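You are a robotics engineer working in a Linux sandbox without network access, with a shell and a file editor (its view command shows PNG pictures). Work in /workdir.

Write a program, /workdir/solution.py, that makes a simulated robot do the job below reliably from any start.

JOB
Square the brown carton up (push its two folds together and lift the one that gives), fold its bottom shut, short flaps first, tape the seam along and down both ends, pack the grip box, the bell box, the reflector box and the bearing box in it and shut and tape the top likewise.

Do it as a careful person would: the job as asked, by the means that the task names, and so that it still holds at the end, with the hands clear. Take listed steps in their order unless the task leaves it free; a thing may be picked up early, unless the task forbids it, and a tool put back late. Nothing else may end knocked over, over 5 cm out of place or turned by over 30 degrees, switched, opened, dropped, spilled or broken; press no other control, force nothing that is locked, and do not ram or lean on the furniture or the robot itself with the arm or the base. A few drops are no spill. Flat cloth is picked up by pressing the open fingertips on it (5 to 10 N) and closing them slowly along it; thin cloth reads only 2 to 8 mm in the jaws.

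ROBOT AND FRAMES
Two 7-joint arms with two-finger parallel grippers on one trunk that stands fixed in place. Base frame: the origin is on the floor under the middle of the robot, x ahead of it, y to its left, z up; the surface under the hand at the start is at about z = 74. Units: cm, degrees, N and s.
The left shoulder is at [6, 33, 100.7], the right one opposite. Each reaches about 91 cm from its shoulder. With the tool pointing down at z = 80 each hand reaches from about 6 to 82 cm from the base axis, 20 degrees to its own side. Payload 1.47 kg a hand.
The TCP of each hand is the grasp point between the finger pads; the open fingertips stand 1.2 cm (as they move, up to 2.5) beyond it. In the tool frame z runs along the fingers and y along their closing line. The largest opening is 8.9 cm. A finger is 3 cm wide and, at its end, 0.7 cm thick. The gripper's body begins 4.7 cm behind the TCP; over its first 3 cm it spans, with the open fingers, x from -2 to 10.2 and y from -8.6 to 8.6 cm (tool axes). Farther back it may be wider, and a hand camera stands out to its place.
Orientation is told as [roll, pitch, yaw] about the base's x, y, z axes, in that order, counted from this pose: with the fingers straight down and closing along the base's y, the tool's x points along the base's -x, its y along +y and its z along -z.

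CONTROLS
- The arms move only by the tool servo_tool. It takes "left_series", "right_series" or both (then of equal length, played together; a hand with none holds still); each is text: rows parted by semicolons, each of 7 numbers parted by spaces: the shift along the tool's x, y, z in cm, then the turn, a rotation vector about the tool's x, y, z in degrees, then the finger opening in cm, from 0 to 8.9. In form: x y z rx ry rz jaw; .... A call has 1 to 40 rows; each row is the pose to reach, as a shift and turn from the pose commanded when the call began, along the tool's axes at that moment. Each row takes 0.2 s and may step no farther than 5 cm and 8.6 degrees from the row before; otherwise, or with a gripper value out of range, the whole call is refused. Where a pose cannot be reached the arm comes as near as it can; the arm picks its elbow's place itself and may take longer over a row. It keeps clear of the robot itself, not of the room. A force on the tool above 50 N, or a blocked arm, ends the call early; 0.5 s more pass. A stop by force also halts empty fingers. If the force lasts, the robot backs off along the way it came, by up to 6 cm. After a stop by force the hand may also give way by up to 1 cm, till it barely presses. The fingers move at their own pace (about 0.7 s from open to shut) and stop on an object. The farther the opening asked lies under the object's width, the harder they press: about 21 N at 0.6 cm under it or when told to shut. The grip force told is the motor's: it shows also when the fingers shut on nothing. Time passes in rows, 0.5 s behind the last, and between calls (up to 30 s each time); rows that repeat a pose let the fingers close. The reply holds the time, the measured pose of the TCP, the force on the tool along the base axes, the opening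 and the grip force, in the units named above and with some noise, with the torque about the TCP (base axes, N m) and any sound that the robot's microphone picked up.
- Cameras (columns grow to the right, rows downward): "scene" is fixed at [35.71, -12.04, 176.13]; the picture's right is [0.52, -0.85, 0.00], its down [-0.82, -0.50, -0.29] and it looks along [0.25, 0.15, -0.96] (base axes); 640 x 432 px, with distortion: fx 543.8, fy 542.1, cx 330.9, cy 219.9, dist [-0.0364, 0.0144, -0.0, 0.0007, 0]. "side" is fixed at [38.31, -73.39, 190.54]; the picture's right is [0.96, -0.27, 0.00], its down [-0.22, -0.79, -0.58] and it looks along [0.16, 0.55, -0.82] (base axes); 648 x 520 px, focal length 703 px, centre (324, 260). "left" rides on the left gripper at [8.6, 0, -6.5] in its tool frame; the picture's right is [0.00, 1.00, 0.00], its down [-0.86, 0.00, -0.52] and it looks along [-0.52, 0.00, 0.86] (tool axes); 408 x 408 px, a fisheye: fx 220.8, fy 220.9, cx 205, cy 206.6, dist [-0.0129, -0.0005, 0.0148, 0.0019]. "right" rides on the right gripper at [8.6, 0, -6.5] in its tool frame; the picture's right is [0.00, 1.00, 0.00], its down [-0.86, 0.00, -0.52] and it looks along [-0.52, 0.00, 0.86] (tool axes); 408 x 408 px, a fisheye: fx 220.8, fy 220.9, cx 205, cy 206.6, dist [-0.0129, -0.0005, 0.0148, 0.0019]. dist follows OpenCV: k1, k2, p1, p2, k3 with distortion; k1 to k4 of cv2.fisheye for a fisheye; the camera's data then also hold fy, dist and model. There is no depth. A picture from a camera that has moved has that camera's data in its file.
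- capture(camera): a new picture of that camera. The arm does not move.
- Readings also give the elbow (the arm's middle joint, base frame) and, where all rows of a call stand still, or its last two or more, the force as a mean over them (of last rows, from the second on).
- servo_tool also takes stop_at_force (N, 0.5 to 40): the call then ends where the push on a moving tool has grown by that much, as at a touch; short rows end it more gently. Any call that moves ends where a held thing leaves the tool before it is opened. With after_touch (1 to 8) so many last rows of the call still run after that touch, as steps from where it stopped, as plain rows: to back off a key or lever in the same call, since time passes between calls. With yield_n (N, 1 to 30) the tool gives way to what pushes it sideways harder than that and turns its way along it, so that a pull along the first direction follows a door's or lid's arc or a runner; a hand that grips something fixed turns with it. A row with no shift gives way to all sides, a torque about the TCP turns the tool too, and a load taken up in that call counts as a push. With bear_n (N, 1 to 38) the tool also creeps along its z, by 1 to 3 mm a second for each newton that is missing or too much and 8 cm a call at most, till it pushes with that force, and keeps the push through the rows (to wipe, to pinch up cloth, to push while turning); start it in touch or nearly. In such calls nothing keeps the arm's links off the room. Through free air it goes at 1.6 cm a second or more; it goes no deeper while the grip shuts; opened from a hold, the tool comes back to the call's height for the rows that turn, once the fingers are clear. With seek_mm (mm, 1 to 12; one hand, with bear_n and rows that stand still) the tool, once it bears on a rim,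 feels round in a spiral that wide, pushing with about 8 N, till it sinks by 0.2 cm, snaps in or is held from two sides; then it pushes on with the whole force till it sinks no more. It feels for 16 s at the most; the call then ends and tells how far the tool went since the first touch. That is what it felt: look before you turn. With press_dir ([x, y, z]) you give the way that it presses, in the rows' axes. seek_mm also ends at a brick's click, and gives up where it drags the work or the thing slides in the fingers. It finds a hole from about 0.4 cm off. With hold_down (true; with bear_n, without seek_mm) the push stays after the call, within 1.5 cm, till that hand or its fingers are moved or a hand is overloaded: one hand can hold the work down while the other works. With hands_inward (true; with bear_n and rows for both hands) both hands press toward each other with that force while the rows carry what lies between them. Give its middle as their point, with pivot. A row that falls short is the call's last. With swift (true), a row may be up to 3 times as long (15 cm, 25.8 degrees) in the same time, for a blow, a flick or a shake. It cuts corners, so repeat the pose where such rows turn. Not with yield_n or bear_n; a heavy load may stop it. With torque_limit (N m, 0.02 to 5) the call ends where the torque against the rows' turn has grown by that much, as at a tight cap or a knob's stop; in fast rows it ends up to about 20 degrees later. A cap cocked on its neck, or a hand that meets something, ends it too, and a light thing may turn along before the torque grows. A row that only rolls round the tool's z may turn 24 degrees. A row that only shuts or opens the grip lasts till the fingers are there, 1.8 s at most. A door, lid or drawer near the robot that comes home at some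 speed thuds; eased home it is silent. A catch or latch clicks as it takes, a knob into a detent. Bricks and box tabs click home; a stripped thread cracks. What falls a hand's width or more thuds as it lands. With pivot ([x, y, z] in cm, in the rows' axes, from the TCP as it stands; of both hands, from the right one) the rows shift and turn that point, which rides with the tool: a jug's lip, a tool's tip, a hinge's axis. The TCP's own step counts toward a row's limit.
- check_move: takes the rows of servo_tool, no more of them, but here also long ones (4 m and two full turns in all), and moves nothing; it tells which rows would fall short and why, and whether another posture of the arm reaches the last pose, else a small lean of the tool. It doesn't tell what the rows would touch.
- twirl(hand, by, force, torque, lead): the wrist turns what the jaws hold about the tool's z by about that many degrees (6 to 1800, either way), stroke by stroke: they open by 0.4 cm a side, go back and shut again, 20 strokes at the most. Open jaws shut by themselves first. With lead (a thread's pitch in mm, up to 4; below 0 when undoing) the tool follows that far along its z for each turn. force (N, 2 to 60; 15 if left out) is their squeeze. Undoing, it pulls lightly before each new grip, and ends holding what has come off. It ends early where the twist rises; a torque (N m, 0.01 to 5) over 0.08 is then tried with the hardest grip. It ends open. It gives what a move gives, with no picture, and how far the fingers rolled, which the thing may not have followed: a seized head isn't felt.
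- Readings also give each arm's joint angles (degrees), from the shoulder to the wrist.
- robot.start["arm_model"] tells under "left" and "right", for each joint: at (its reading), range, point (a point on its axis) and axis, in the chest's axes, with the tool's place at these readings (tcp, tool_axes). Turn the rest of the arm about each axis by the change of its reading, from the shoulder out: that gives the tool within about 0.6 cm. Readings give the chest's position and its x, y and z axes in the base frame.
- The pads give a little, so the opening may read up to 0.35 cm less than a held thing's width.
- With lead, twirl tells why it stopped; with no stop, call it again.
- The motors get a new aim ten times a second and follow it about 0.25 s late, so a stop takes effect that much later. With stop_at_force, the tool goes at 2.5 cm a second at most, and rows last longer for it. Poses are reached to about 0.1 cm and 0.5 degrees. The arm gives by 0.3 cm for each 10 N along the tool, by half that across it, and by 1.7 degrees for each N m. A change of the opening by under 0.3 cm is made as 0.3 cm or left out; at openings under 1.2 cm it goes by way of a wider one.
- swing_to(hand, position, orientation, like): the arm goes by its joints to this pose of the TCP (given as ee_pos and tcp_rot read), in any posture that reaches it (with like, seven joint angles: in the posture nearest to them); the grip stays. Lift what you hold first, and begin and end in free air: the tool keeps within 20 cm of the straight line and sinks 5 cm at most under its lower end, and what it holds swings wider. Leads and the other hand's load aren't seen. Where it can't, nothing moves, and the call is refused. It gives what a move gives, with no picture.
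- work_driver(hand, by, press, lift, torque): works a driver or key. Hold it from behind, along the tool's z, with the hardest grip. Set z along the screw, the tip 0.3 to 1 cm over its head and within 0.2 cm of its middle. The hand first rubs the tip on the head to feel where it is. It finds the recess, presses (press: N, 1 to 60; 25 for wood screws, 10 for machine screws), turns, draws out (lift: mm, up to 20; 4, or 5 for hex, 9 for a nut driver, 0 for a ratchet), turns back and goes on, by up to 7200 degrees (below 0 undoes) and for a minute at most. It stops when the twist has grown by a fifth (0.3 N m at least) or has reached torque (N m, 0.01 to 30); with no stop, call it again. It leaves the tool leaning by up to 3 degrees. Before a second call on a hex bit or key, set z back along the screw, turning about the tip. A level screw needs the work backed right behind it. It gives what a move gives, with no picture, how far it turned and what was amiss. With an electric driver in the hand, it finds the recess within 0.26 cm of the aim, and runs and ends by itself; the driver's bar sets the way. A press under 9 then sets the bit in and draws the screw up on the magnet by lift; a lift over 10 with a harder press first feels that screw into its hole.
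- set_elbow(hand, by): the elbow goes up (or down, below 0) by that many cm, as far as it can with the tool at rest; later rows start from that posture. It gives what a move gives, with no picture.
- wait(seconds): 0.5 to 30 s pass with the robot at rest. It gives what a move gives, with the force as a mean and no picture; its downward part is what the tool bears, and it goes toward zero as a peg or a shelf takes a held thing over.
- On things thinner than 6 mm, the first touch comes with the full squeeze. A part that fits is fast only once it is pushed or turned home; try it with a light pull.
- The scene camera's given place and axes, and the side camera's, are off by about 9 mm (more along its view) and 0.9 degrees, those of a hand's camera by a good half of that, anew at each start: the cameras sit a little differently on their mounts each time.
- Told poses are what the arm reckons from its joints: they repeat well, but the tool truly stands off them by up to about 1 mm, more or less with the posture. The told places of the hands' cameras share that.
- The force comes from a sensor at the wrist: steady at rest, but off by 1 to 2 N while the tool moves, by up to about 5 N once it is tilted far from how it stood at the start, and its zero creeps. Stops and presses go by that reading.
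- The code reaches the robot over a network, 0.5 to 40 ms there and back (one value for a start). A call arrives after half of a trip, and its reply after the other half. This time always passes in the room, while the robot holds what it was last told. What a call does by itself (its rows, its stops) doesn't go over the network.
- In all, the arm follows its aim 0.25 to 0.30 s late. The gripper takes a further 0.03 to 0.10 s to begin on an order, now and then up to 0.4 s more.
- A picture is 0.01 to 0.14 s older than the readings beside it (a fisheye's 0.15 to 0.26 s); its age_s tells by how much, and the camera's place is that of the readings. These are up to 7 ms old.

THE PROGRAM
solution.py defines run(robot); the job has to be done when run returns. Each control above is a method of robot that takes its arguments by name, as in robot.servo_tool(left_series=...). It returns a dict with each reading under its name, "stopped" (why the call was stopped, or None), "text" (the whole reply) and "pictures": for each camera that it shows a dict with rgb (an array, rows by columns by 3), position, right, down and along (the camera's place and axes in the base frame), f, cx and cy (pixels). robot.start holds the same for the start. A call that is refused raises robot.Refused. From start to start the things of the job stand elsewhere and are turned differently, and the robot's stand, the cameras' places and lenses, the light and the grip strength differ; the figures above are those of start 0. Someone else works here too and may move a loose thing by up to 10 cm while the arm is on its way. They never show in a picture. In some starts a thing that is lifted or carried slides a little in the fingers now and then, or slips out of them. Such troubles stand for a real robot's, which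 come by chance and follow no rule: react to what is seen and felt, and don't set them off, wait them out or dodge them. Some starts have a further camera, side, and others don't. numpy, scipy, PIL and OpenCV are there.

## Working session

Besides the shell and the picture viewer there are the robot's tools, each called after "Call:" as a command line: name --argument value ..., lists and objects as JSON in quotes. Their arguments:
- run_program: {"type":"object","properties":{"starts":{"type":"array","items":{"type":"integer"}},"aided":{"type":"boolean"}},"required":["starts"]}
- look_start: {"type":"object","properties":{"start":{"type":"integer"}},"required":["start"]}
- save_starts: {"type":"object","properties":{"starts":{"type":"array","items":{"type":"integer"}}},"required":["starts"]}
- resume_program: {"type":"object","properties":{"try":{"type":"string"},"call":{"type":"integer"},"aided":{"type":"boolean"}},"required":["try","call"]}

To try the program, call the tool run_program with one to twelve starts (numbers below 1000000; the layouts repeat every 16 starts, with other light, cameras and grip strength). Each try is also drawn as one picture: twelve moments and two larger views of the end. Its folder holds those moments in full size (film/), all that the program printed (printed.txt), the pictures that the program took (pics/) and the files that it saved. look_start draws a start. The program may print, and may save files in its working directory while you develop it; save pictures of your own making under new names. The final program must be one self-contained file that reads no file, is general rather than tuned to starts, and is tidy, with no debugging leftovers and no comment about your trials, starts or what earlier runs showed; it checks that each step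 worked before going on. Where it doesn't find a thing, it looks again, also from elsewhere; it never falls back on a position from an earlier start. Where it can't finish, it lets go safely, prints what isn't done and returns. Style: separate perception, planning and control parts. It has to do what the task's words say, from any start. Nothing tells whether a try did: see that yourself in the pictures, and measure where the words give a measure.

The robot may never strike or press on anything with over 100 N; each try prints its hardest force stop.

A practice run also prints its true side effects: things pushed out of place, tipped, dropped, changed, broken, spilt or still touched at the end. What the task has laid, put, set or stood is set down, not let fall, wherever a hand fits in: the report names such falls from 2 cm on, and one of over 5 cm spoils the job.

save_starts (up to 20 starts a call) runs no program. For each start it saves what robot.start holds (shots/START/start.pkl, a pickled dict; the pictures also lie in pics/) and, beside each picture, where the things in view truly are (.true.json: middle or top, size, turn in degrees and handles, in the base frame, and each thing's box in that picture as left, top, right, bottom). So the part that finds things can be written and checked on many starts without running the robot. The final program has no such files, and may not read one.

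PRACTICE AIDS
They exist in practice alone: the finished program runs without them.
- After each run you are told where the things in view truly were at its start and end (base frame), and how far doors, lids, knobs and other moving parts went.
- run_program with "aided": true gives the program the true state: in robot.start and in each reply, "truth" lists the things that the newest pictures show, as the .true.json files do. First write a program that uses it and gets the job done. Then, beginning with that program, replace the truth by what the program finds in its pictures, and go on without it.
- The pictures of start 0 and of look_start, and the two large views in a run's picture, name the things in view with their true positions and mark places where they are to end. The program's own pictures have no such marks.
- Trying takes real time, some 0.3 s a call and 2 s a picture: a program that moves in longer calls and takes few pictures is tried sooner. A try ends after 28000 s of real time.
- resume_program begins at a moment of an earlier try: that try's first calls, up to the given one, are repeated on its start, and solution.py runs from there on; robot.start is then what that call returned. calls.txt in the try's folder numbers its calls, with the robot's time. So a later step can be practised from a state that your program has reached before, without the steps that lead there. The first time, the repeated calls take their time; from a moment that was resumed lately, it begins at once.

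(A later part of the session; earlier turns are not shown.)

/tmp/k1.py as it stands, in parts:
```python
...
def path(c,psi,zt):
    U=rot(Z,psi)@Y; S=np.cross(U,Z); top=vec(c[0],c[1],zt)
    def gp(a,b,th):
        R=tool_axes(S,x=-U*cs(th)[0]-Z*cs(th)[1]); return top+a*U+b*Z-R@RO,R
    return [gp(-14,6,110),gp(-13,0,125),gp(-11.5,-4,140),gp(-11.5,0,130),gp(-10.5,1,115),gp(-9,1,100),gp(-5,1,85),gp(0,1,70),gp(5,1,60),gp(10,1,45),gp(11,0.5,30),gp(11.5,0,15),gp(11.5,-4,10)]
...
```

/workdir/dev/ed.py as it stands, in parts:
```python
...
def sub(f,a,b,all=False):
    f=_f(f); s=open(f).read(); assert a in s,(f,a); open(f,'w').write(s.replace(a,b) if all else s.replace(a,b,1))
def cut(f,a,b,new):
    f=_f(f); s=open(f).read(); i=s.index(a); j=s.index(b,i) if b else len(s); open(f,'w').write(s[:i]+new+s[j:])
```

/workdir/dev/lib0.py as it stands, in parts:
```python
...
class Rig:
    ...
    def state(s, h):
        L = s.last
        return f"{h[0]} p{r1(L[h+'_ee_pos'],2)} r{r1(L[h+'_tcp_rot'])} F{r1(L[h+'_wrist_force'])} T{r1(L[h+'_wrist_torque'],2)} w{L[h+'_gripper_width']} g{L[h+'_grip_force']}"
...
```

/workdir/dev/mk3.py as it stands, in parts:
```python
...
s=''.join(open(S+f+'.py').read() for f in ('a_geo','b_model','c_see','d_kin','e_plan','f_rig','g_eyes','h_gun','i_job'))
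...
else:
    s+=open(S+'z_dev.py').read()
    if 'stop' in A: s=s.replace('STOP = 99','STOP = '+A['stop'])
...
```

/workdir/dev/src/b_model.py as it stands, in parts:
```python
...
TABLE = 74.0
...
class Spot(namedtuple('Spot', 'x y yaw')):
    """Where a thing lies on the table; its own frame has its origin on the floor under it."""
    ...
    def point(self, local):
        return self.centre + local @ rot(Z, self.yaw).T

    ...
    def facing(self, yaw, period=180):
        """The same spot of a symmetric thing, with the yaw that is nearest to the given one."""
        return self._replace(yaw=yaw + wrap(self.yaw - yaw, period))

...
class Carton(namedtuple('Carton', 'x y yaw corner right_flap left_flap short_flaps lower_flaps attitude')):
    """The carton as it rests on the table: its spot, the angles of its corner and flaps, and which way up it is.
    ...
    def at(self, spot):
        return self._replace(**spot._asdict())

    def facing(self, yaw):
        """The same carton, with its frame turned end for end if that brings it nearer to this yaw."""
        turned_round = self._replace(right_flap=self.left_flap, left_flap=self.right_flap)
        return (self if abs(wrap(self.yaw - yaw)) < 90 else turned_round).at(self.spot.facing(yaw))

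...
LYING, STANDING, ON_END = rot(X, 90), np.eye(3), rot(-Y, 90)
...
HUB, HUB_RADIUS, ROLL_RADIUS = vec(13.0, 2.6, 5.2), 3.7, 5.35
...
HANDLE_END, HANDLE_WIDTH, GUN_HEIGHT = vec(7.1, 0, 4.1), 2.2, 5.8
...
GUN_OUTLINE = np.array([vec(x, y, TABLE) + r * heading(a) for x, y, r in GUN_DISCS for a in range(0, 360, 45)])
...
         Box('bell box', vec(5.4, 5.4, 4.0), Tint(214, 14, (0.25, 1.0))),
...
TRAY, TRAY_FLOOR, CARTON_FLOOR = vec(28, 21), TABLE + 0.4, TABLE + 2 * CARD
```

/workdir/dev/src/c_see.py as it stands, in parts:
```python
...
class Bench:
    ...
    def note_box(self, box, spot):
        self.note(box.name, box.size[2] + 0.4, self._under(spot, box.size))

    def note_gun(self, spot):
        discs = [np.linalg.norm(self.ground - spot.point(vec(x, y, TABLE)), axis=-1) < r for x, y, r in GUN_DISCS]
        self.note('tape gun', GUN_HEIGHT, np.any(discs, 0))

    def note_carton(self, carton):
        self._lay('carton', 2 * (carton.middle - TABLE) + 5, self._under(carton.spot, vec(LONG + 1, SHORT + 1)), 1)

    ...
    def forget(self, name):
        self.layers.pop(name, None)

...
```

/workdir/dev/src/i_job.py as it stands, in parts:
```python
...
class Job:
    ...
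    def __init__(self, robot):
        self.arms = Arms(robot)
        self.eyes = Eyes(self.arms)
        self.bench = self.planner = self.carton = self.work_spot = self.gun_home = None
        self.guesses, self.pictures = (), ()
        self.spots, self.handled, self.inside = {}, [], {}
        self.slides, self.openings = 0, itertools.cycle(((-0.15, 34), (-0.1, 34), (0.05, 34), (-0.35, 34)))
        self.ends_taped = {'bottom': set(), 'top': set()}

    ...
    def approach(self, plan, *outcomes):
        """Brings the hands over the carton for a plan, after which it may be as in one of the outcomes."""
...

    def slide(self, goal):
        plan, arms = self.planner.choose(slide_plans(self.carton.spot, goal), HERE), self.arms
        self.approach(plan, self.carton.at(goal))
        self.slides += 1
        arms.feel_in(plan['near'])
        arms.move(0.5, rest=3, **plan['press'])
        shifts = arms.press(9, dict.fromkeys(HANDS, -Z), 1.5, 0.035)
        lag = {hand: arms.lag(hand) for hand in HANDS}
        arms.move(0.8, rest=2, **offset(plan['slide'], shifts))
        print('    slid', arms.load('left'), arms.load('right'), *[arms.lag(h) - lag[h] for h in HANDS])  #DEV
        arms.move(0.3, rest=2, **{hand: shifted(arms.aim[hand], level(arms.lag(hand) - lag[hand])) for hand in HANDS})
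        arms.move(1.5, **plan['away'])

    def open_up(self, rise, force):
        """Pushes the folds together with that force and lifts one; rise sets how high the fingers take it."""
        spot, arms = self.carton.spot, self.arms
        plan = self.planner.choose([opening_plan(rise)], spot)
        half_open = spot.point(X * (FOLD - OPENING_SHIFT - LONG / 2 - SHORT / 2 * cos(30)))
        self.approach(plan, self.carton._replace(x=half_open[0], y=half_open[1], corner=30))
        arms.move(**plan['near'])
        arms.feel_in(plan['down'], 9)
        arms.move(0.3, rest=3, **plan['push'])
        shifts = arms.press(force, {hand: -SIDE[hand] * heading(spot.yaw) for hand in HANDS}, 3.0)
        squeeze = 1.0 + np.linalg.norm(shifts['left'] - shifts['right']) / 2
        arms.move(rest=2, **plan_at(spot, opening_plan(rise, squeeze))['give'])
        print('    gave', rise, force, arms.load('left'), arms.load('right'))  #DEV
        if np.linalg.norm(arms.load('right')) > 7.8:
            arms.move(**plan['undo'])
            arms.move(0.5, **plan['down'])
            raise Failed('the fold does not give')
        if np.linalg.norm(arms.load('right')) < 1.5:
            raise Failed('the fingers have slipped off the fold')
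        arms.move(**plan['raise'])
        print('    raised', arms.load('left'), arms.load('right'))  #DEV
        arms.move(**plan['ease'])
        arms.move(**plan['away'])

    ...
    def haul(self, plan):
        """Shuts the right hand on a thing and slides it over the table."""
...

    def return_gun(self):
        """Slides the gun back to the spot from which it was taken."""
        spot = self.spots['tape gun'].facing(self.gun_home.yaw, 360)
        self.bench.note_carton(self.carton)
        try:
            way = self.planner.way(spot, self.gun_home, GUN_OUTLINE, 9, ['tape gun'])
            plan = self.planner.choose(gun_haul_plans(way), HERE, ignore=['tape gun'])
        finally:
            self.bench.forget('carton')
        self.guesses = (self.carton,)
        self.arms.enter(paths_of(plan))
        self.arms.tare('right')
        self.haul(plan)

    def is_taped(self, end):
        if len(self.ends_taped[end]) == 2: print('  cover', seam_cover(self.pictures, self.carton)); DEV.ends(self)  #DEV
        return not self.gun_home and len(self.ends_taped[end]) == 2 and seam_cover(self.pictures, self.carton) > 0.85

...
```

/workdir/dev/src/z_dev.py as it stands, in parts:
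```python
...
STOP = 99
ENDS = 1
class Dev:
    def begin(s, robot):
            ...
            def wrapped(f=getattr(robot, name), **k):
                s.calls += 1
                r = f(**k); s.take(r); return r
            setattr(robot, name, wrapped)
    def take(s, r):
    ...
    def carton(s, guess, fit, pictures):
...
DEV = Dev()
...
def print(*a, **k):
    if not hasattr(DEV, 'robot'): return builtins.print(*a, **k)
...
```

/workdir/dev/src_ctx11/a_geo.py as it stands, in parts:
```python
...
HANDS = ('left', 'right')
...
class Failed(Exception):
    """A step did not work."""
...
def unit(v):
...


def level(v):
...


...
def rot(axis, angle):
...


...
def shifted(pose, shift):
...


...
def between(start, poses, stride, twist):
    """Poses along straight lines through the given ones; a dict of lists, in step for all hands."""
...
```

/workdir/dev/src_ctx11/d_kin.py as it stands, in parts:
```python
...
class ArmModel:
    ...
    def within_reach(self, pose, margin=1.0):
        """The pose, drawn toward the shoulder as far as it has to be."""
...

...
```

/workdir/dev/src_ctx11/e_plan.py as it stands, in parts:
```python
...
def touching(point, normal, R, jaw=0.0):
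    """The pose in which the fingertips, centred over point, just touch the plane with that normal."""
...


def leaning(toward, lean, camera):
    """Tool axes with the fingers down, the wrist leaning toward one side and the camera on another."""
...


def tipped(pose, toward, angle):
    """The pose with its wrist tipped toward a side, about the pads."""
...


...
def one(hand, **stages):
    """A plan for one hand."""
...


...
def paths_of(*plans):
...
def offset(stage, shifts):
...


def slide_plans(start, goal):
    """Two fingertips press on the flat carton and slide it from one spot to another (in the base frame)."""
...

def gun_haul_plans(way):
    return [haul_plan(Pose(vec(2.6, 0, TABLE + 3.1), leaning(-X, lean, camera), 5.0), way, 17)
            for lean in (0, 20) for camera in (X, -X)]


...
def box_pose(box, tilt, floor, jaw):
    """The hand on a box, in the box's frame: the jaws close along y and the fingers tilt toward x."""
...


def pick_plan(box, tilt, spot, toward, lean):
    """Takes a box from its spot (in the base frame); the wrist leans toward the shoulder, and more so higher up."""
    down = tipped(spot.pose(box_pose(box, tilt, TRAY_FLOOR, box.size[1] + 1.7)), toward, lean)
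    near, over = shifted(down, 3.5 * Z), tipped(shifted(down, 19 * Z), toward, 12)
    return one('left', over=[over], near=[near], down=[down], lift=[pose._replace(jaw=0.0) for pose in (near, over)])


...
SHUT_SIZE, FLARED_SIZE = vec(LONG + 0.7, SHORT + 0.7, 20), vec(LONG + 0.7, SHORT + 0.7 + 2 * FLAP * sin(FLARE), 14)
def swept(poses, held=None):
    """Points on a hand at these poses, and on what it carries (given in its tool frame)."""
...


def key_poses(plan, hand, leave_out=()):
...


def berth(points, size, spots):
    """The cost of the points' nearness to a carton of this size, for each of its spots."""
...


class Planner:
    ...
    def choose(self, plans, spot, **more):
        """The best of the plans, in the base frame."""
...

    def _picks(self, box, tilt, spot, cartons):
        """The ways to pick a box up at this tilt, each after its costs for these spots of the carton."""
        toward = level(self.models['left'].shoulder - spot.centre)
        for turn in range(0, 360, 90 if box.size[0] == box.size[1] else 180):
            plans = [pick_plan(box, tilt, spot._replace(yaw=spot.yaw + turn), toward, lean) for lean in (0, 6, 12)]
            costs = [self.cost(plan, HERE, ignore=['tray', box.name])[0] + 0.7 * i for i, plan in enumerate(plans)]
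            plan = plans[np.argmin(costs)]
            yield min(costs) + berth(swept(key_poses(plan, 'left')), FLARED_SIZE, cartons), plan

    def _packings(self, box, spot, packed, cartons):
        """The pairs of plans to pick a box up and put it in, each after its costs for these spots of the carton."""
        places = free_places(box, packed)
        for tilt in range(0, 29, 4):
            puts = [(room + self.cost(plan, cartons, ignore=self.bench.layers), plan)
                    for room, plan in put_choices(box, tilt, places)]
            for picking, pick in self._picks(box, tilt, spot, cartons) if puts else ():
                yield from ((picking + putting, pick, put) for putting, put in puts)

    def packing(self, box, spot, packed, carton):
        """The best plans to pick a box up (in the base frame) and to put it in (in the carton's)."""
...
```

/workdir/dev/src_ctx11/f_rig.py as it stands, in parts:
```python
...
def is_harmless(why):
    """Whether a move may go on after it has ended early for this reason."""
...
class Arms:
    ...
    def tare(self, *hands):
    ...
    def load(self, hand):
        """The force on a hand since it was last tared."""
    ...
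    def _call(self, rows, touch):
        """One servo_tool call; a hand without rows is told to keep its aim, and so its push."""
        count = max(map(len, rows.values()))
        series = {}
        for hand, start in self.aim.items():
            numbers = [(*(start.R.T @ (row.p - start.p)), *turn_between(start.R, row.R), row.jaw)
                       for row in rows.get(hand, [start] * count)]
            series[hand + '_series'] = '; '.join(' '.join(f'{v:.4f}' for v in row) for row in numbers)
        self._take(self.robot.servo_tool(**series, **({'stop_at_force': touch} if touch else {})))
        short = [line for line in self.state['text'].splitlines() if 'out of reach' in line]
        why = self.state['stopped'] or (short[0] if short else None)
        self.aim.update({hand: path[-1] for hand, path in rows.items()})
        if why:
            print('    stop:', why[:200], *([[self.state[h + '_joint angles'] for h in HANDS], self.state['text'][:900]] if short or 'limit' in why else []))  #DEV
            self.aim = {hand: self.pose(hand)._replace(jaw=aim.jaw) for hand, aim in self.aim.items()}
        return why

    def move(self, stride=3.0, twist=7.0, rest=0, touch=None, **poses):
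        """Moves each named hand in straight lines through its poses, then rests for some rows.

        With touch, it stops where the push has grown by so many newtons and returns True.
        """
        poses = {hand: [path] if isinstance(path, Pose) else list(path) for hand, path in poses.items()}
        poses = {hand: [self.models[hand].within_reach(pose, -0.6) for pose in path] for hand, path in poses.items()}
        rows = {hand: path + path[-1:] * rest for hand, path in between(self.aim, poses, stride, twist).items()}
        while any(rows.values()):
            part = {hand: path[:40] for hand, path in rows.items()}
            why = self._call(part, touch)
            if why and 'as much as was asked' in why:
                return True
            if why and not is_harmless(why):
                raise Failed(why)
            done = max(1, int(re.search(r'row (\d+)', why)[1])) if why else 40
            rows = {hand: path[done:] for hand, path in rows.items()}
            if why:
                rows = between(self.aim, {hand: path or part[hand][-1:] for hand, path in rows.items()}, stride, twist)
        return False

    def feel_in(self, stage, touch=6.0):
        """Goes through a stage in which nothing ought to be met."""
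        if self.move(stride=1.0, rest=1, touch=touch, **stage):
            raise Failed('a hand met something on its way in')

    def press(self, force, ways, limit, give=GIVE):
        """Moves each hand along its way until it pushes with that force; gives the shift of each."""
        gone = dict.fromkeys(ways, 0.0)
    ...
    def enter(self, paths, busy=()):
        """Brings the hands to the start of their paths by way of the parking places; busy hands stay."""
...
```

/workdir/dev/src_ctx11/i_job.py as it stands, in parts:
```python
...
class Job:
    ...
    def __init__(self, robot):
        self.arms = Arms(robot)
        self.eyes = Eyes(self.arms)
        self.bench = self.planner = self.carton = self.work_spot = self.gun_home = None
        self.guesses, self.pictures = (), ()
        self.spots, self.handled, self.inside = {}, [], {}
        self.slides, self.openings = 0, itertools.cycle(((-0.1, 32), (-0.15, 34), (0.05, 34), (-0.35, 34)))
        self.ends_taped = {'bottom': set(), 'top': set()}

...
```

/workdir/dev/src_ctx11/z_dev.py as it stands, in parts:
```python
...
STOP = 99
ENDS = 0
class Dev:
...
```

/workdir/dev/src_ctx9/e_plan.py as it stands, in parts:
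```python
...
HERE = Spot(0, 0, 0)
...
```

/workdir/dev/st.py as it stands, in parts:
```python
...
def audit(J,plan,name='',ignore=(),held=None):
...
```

```bash
cd /workdir; sed -n '70,82p' dev/src/e_plan.py; cat > /tmp/e.py <<'E'
exec(open('/workdir/dev/ed.py').read())
# bounded move, idle hand's push restored
cut('f_rig.py',"        self.aim.update({hand: path[-1] for hand, path in rows.items()})\n","    def feel_in(",'''        self.aim.update({hand: path[-1] for hand, path in rows.items()})
        if why:
            print('    stop:', why[:200], *([[self.state[h + '_joint angles'] for h in HANDS]] if short or 'limit' in why else []))  #DEV
            self.aim.update({hand: self.pose(hand)._replace(jaw=self.aim[hand].jaw)
                             for hand in (HANDS if self.state['stopped'] else rows)})
        return why

    def move(self, stride=3.0, twist=7.0, rest=0, touch=None, **poses):
        """Moves each named hand in straight lines through its poses, then rests for some rows.

        With touch, it stops where the push has grown by so many newtons and returns True.
        """
        poses = {hand: [path] if isinstance(path, Pose) else list(path) for hand, path in poses.items()}
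        poses = {hand: [self.models[hand].within_reach(pose, -0.6) for pose in path] for hand, path in poses.items()}
        rows = {hand: path + path[-1:] * rest for hand, path in between(self.aim, poses, stride, twist).items()}
        ends = self.aim | {hand: path[-1] for hand, path in poses.items()}
        for _ in range(40):
            if not any(rows.values()):
                return False
            why = self._call({hand: path[:40] for hand, path in rows.items()}, touch)
            if why and 'as much as was asked' in why:
                return True
            if why and not is_harmless(why):
                raise Failed(why)
            done = max(1, int(re.search(r'row (\\d+)', why)[1])) if why else 40
            rows = {hand: path[done:] for hand, path in rows.items()}
            if self.state['stopped']:
                count = max(1, *map(len, rows.values()))
                rows = {hand: rows.get(hand) or [end] * count for hand, end in ends.items()}
            if why:
                rows = between(self.aim, rows, stride, twist)
        raise Failed('a hand does not get to where it is sent')

''')
sub('z_dev.py',"                s.calls += 1\n","                s.calls += 1\n                if s.calls > 1500: raise SystemError('call budget')\n")
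sub('z_dev.py','ENDS = 1','ENDS = 0')
sub('i_job.py','((-0.15, 34), (-0.1, 34), (0.05, 34), (-0.35, 34))','((-0.1, 32), (-0.15, 34), (0.05, 34), (-0.35, 34))')
# pick beside a neighbour
cut('e_plan.py','def pick_plan(','    near, over =','''def pick_plan(box, tilt, spot, toward, aside, lean):
    """Takes a box from its spot (in the base frame); the wrist leans toward the shoulder, and more so higher up.

    With the hand set aside, one finger goes down close to the box and so fits into a narrow gap.
    """
    down = tipped(spot.pose(shifted(box_pose(box, tilt, TRAY_FLOOR, box.size[1] + 1.7), aside * Y)), toward, lean)
''')
cut('e_plan.py',"            plans = [pick_plan(","    def _packings",'''            turned_spot, options = spot._replace(yaw=spot.yaw + turn), []
            for aside, lean in itertools.product((0, -0.6, 0.6), (0, 6, 12)):
                plan = pick_plan(box, tilt, turned_spot, toward, aside, lean)
                cost = self.cost(plan, HERE, ignore=['tray', box.name])[0]
                options.append((cost + 0.12 * lean + 4 * abs(aside), plan))
            cost, plan = min(options, key=lambda option: option[0])
            yield cost + berth(swept(key_poses(plan, 'left')), FLARED_SIZE, cartons), plan

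''')
# gun drag
sub('e_plan.py','''def gun_haul_plans(way):
''','''def gun_drag_plans(way, shoulder):
    """The right hand's shut fingertips press on the gun's hub and slide it along these spots (in the base frame)."""
    def plan(lean, turn):
        def pose(spot, up):
            hub = spot.point(level(HUB) + Z * (TABLE + GUN_HEIGHT + up))
            toward = unit(level(shoulder - way[0].point(HUB)))
            return touching(hub, Z, leaning(toward, lean, rot(Z, turn) @ -toward))

        return one('right', over=[pose(way[0], 16)], near=[pose(way[0], 1.0)], press=[pose(way[0], 0.1)],
                   slide=[pose(spot, 0.1) for spot in way], away=[pose(way[-1], 16)])

    return [plan(lean, turn) for lean in (10, 25, 40) for turn in (0, 40, -40)]


def gun_haul_plans(way):
''')
cut('i_job.py',"    def slide(self, goal):","    def open_up(",'''    def slide(self, goal):
        plan = self.planner.choose(slide_plans(self.carton.spot, goal), HERE)
        self.approach(plan, self.carton.at(goal))
        self.slides += 1
        self.drag(plan, 9)

    def drag(self, plan, force):
        """Presses the fingertips on a thing and slides it over the table."""
        arms, hands = self.arms, list(plan['press'])
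        arms.feel_in(plan['near'])
        arms.move(0.5, rest=3, **plan['press'])
        shifts = arms.press(force, dict.fromkeys(hands, -Z), 2.0, 0.035)
        lag = {hand: arms.lag(hand) for hand in hands}
        arms.move(0.8, rest=2, **offset(plan['slide'], shifts))
        print('    slid', arms.load('left'), arms.load('right'), *[arms.lag(h) - lag[h] for h in hands])  #DEV
        arms.move(0.3, rest=2, **{hand: shifted(arms.aim[hand], level(arms.lag(hand) - lag[hand])) for hand in hands})
        arms.move(1.5, **plan['away'])

''')
cut('i_job.py',"    def return_gun(self):","    def is_taped(",'''    def return_gun(self):
        """Slides the gun back to the spot from which it was taken."""
        plan = self.planner.gun_return(self.spots['tape gun'], self.gun_home, self.carton)
        self.guesses = (self.carton,)
        self.arms.enter(paths_of(plan))
        self.arms.tare('right')
        return self.drag(plan, 12) if 'press' in plan else self.haul(plan)

''')
sub('e_plan.py','''    def _picks(self''','''    def gun_return(self, spot, home, carton):
        """The plan that hauls a stray gun home by its handle or, if that is too far, first drags it nearer."""
        spot = spot.facing(home.yaw, 360)
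        nearer = Spot(*(spot.centre + home.point(5 * X) - spot.point(HUB))[:2], spot.yaw)
        self.bench.note_carton(carton)
        try:
            with contextlib.suppress(Failed):
                way = self.way(spot, home, GUN_OUTLINE, 9, ['tape gun'])
                return self.choose(gun_haul_plans(way), HERE, ignore=['tape gun'])
            way = self.way(spot, nearer, GUN_OUTLINE, 9, ['tape gun'])
            return self.choose(gun_drag_plans(way, self.models['right'].shoulder), HERE, ignore=['tape gun'])
        finally:
            self.bench.forget('carton')

    def _picks(self''')
E
python /tmp/e.py; python dev/mk3.py; cat > /tmp/t9.py <<'E'
exec(open('/workdir/dev/st.py').read())
J=load('051_start59',6); c=Carton(57.6,-9.1,192,90,52,52,88,0,STANDING); sp=Spot(82.8,1,-116.9); home=Spot(56.7,-41.9,-4.8)
J.bench.note_gun(sp)
p=J.planner.gun_return(sp,home,c); print(list(p)); audit(J,p,ignore=['tape gun']); print(np.round([q.p for q in p['slide']['right'][::3]],1), p['slide']['right'][0].R[:,2])
sp=Spot(*(sp.centre + home.point(5 * X) - sp.point(HUB))[:2], sp.yaw); print(sp); J.bench.note_gun(sp)
p=J.planner.gun_return(sp,home,c); print(list(p)); audit(J,p,ignore=['tape gun'])
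J=load('051_start48',9); box=BOXES[0]; c=Carton(55.7,-12.8,197,88,-59,-59,0,90,STANDING)
for sp in (Spot(62,15.4,-93.2),Spot(59,15.6,-93.4)):
    J.bench.note_box(box,sp); t=time.time(); pick,put=J.planner.packing(box,sp,[],c); d=pick['down']['left'][0]; print(time.time()-t,np.round((d.p-sp.centre)@rot(Z,sp.yaw),2),np.round(d.R[:,2]@rot(Z,sp.yaw),2))
E
python /tmp/t9.py
```

```text
def slide_plans(start, goal):
    """Two fingertips press on the flat carton and slide it from one spot to another (in the base frame)."""
    def plan(lean):
        def pose(hand, share, up):
            toward = heading(180 - 25 * SIDE[hand])
            point = start.toward(goal, share).point(vec(10 * SIDE[hand], 0, TABLE + 2 * CARD + up))
            return touching(point, Z, leaning(toward, lean, -toward))

        return {'over': both(pose, [(0, 11)]), 'near': both(pose, [(0, 1.5)]), 'press': both(pose, [(0, 0)]),
                'slide': both(pose, [(k, 0) for k in np.linspace(0, 1, 13)]), 'away': both(pose, [(1, 9)])}

    return [plan(lean) for lean in (10, 22, 34)]

ok 2433 lines
  costs [ 41840.4  41840.5 133612.1 133612.2] chose None 100
  costs [1462.6   19.4 1462.8   83.8   20.4  239.4  897.5 1453.8 1453.9] chose 1 19.5
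['over', 'near', 'press', 'slide', 'away']
 over/r spare -3.6; over/r board 0.5; near/r spare -0.5; near/r board 0.5; press/r spare -0.4; press/r board 0.5; slide/r spare -0.4; slide/r board 0.5
[[ 78.8 -11.9  82.6]
 [ 69.6 -33.2  82.6]
 [ 66.7 -41.6  82.6]
 [ 64.5 -45.4  82.6]
 [ 62.8 -45.1  82.6]
 [ 61.3 -42.4  82.6]] [ 0.17  0.05 -0.98]
Spot(x=np.float64(65.24544194032714), y=np.float64(-29.54869108758316), yaw=-116.9)
  costs [0.  0.1 0.4 0.9] chose 0 0.0
['over', 'down', 'slide', 'away']
 
  costs  chose 10 2.1
0.16647052764892578 [ 0.2   0.   78.01] [-0.14  0.   -0.99]
  costs  chose 16 20.3
0.16643500328063965 [ 0.3  0.6 78. ] [-0.21  0.   -0.98]
```

```bash
cd /workdir; ls; ls dev dev/src; wc -l dev/src/* solution.py; ls runs | tail -15; cat dev/mk3.py
```

```text
__pycache__
dev
pics
runs
shots
solution.py
start0
dev:
F.sh
camlib.py
e1.py
e10.py
e11.py
e12.py
e13.py
e14.py
e15.py
e16.py
e17.py
e2.py
e3.py
e4.py
e5.py
e6.py
e7.py
e8.py
e9.py
ed.py
ex.py
kin.py
lib0.py
mk.sh
mk2.sh
mk3.py
mont.py
off1.py
off2.py
pv.py
shares.py
shots.py
src
src_ctx11
src_ctx4
src_ctx5
src_ctx6
src_ctx7
src_ctx9
st.py
tp.py

dev/src:
a_geo.py
b_model.py
c_see.py
d_kin.py
e_plan.py
f_rig.py
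g_eyes.py
h_gun.py
i_job.py
s1.py
s2.py
z_dev.py
   118 dev/src/a_geo.py
   178 dev/src/b_model.py
   401 dev/src/c_see.py
   110 dev/src/d_kin.py
   694 dev/src/e_plan.py
   163 dev/src/f_rig.py
   106 dev/src/g_eyes.py
   128 dev/src/h_gun.py
   429 dev/src/i_job.py
    25 dev/src/s1.py
    15 dev/src/s2.py
   106 dev/src/z_dev.py
  2433 solution.py
  4906 total
050_start58
050_start60
050_start62
051_start48
051_start59
051_start61
051_start63
051_start65
051_start66
051_start68
051_start69
051_start70
051_start71
051_start73
051_start76
#!/usr/bin/env python
"""mk3.py [final] [stop=N] [from=RUNDIR:N]"""
import sys,re,glob,pickle,zlib,base64,py_compile
S='/workdir/dev/src/'
s=''.join(open(S+f+'.py').read() for f in ('a_geo','b_model','c_see','d_kin','e_plan','f_rig','g_eyes','h_gun','i_job'))
A=dict(a.split('=') if '=' in a else (a,1) for a in sys.argv[1:])
if 'final' in A:
    s=''.join(l for l in s.splitlines(True) if not l.rstrip().endswith('#DEV'))
else:
    s+=open(S+'z_dev.py').read()
    if 'stop' in A: s=s.replace('STOP = 99','STOP = '+A['stop'])
    if 'from' in A:
        r,n=A['from'].split(':'); d=glob.glob(f'/workdir/runs/{r}*')[0]; b=open(f'{d}/state_{int(n):02d}.txt').read()
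        s=s.replace('RESUME = None',f'RESUME = {b!r}'); print('try',d.split('/')[-1],'call',pickle.loads(zlib.decompress(base64.b64decode(b)))['calls'])
out=A.get('out','/workdir/solution.py')
open(out,'w').write(s); py_compile.compile(out,doraise=True); print('ok',len(s.splitlines()),'lines')
```

```bash
cd /workdir/dev/src; cat a_geo.py b_model.py
```

```text
"""Squares up a flat carton, tapes its bottom, packs four boxes in it and tapes its top.

Parts: geometry, perception, planning, control, and the job that strings them together.
Lengths are in cm, angles in degrees and forces in N; all places are in the base frame.
"""
import contextlib
import itertools
import math
import re
from collections import namedtuple

import cv2
import numpy as np
from scipy.optimize import least_squares
from scipy.spatial.transform import Rotation

# ======================================================================================
# Geometry
# ======================================================================================

X, Y, Z = np.eye(3)
HANDS = ('left', 'right')
SIDE = {'left': 1, 'right': -1}
TOOL_DOWN = np.diag([-1.0, 1.0, -1.0])

Pose = namedtuple('Pose', 'p R jaw')


class Failed(Exception):
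    """A step did not work."""


def vec(*values):
    return np.array(values, float)


def unit(v):
    return np.asarray(v, float) / np.linalg.norm(v)


def level(v):
    return np.asarray(v, float) * [1, 1, 0]


def cos(angle):
    return math.cos(math.radians(angle))


def sin(angle):
    return math.sin(math.radians(angle))


def heading(angle):
    return vec(cos(angle), sin(angle), 0)


def bearing(v):
    return math.degrees(math.atan2(v[1], v[0]))


def wrap(angle, period=360):
    return (angle + period / 2) % period - period / 2


def rot(axis, angle):
    return Rotation.from_rotvec(unit(axis) * math.radians(angle)).as_matrix()


def turn_between(start, end):
    """The rotation vector from one orientation to another, in the axes of the first."""
    return Rotation.from_matrix(start.T @ end).as_rotvec(degrees=True)


def turned(R, turn):
    return R @ Rotation.from_rotvec(turn, degrees=True).as_matrix()


def axes_from(z, x):
    """Right-handed axes with this z, and x as near to the given one as it can be."""
    z = unit(z)
    x = unit(x - z * (x @ z))
    return np.column_stack([x, np.cross(z, x), z])


def shifted(pose, shift):
    return pose._replace(p=pose.p + shift)


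def steps(start, end, size):
    """Even steps from start (left out) to end, none larger than size."""
    return np.linspace(start, end, max(1, math.ceil(abs(end - start) / size)) + 1)[1:]


def span(a, b, stride, twist):
    """How many steps of this length and this turn lie between two poses."""
    return max(np.linalg.norm(b.p - a.p) / stride, np.linalg.norm(turn_between(a.R, b.R)) / twist)


def thinned(poses, stride, twist):
    """The first pose, the last, and between them those that are about a step apart."""
    kept = [poses[0]]
    for pose, following in zip(poses[1:], poses[2:]):
        if span(kept[-1], following, stride, twist) > 1:
            kept.append(pose)
    return kept + [poses[-1]]


def between(start, poses, stride, twist):
    """Poses along straight lines through the given ones; a dict of lists, in step for all hands."""
    rows = {hand: [] for hand in poses}
    for goals in zip(*poses.values()):
        ends = {hand: (rows[hand][-1] if rows[hand] else start[hand], goal) for hand, goal in zip(poses, goals)}
        count = max(1, *(math.ceil(span(a, b, stride, twist)) for a, b in ends.values()))
        for hand, (a, b) in ends.items():
            turn = turn_between(a.R, b.R)
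            rows[hand] += [Pose(a.p + k * (b.p - a.p), turned(a.R, k * turn), b.jaw)
                           for k in np.arange(1, count + 1) / count]
    return rows


# ======================================================================================
# Geometry: the things, as sets of blocks
# ======================================================================================

TABLE = 74.0
CARD = 0.35
LONG, SHORT = 20.0, 14.0
LONG_HINGE, SHORT_HINGE = 4.85, 4.45
FLAP = 7.0
FOLD = (LONG + SHORT) / 2

Block = namedtuple('Block', 'centre axes half')
Tint = namedtuple('Tint', 'hue spread saturation')


class Spot(namedtuple('Spot', 'x y yaw')):
    """Where a thing lies on the table; its own frame has its origin on the floor under it."""

    @property
    def centre(self):
        return vec(self.x, self.y, 0)

    def point(self, local):
        return self.centre + local @ rot(Z, self.yaw).T

    def pose(self, local):
        return Pose(self.point(local.p), rot(Z, self.yaw) @ local.R, local.jaw)

    def facing(self, yaw, period=180):
        """The same spot of a symmetric thing, with the yaw that is nearest to the given one."""
        return self._replace(yaw=yaw + wrap(self.yaw - yaw, period))

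    def toward(self, other, share):
        return Spot(*(np.add(self, share * np.subtract(other, self))))

    def apart(self, other):
        """How far points 10 cm from the middle of a thing move from this spot to the other."""
        return np.linalg.norm(self.centre - other.centre) + 10 * abs(math.radians(self.yaw - other.yaw))


HERE = Spot(0, 0, 0)


def block(centre, x, y, half):
    return Block(centre, np.column_stack([x, y, np.cross(x, y)]), vec(*half))


def carton_blocks(corner, upper=(0, 0, 0, 0), lower=(0, 0, 0, 0)):
    """The carton as a tube along z with its long walls along x, one corner opened to the given angle.

    upper and lower are the angles of the flaps at its two ends, going round from the short wall at +x.
    """
    slant = vec(-cos(corner), sin(corner), 0) * SHORT
    corners = [k * LONG / 2 * X + m * slant / 2 for k, m in ((1, -1), (1, 1), (-1, 1), (-1, -1))]
    blocks = []
    for i, start in enumerate(corners):
        wall = corners[(i + 1) % 4] - start
        along, length = unit(wall), np.linalg.norm(wall)
        out = np.cross(along, Z)
        middle = start + wall / 2 + out * CARD / 2
        hinge = LONG_HINGE if i % 2 else SHORT_HINGE
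        blocks.append(block(middle, along, Z, (length / 2, hinge, CARD / 2)))
        for up, angle in ((Z, upper[i]), (-Z, lower[i])):
            way = up * cos(angle) - out * sin(angle)
            blocks.append(block(middle + up * hinge + way * FLAP / 2, along, way,
                                (length / 2 - 0.25, FLAP / 2, CARD / 2)))
    return blocks


def placed(blocks, R, shift):
    return [Block(R @ b.centre + shift, R @ b.axes, b.half) for b in blocks]


def rest_height(blocks, R):
    """How high the blocks' origin is when they rest on the table, turned by R."""
    return TABLE - min(R[2] @ b.centre - np.abs(R[2] @ b.axes) @ b.half for b in blocks)


def rectangle(length, width, count=9):
    """Points on the table round a rectangle about the origin."""
    ks = np.linspace(-0.5, 0.5, count)
    return np.array([(length * i, width * j, TABLE) for i in ks for j in ks if 0.5 in (abs(i), abs(j))])


class Carton(namedtuple('Carton', 'x y yaw corner right_flap left_flap short_flaps lower_flaps attitude')):
    """The carton as it rests on the table: its spot, the angles of its corner and flaps, and which way up it is.

    The two long flaps and the short flaps named are those at its upper end.
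    """

    @property
    def spot(self):
        return Spot(*self[:3])

    @property
    def middle(self):
        return wall_middle(self.lower_flaps > 0)

    @property
    def is_flared(self):
        return self.lower_flaps > 0 and self.short_flaps == 0 and max(self.left_flap, self.right_flap) < -45

    def at(self, spot):
        return self._replace(**spot._asdict())

    def facing(self, yaw):
        """The same carton, with its frame turned end for end if that brings it nearer to this yaw."""
        turned_round = self._replace(right_flap=self.left_flap, left_flap=self.right_flap)
        return (self if abs(wrap(self.yaw - yaw)) < 90 else turned_round).at(self.spot.facing(yaw))

    def with_flaps(self, short, long):
        return self._replace(short_flaps=short, right_flap=long, left_flap=long)

    def blocks(self):
        upper = self.short_flaps, self.right_flap, self.short_flaps, self.left_flap
        blocks, R = carton_blocks(self.corner, upper, (self.lower_flaps,) * 4), rot(Z, self.yaw) @ self.attitude
        return placed(blocks, R, vec(self.x, self.y, rest_height(blocks, R)))

    def shape(self, *values):
        """Its blocks with other values in its first fields."""
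        return Carton(*values, *self[len(values):]).blocks()


LYING, STANDING, ON_END = rot(X, 90), np.eye(3), rot(-Y, 90)
FLAT_CARTON = Carton(0, 0, 90, 2, 0, 0, 0, 0, LYING)


def wall_middle(closed_below):
    """The height of the walls' middle for a carton that stands on its shut bottom or on its open flaps."""
    return TABLE + LONG_HINGE + (CARD / 2 + 0.1 if closed_below else FLAP + 0.05)


def top_of(middle):
    """The height of the shut flaps over walls with this middle."""
    return middle + LONG_HINGE + 0.25


def box_blocks(x, y, yaw, *size, floor):
    return [Block(vec(x, y, floor + size[2] / 2), rot(Z, yaw), vec(*size) / 2)]


def gap_beside(thing, points):
    """How near the points come to an upright block, seen from above."""
    return (np.abs((points - thing.centre) @ thing.axes) - thing.half)[:, :2].max(1).min()


def gun_blocks(x, y, yaw):
    """The red parts of the tape gun as it lies on its side: the handle, about x, y, and the hub of the roll."""
    handle = [block(vec(0.6, 0, 2.9), X, Y, (6.5, 1.1, 1.2))]
    hub = [block(HUB - 0.2 * Z, heading(a), heading(a + 90), (HUB_RADIUS, HUB_RADIUS / 5, 0.2))
           for a in np.arange(8) * 22.5]
    return placed(handle + hub, rot(Z, yaw), vec(x, y, TABLE))


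HUB, HUB_RADIUS, ROLL_RADIUS = vec(13.0, 2.6, 5.2), 3.7, 5.35
ROLLER, ROLLER_RADIUS = vec(23.1, -3.3, 2.9), 1.2
HANDLE_END, HANDLE_WIDTH, GUN_HEIGHT = vec(7.1, 0, 4.1), 2.2, 5.8
GUN_DISCS = [(x, 0, 1.4) for x in range(-5, 8, 2)] + [(*HUB[:2], ROLL_RADIUS), (7.5, 3, 1.8), (20, -1.2, 2),
                                                      (*ROLLER[:2], 1.5)]
GUN_OUTLINE = np.array([vec(x, y, TABLE) + r * heading(a) for x, y, r in GUN_DISCS for a in range(0, 360, 45)])

CARTON_TINT = Tint(31, 5, (0.27, 0.6))
GUN_TINT, GLARING_GUN_TINT = Tint(3, 11, (0.35, 1.0)), Tint(3, 11, (0.12, 1.0))


class Box(namedtuple('Box', 'name size tint')):
    def attitudes(self):
        """Its length, width and height as it stands, and then as it lies on its other faces."""
        return list(dict.fromkeys((*np.delete(self.size, up), self.size[up]) for up in (2, 1, 0)))


BOXES = (Box('grip box', vec(10.4, 4.8, 3.0), Tint(104, 38, (0.17, 1.0))),
         Box('bell box', vec(5.4, 5.4, 4.0), Tint(214, 14, (0.25, 1.0))),
         Box('reflector box', vec(6.6, 4.4, 2.6), Tint(26, 10, (0.5, 1.0))),
         Box('bearing box', vec(4.6, 4.6, 3.0), Tint(53, 15, (0.33, 1.0))))
TRAY, TRAY_FLOOR, CARTON_FLOOR = vec(28, 21), TABLE + 0.4, TABLE + 2 * CARD
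```

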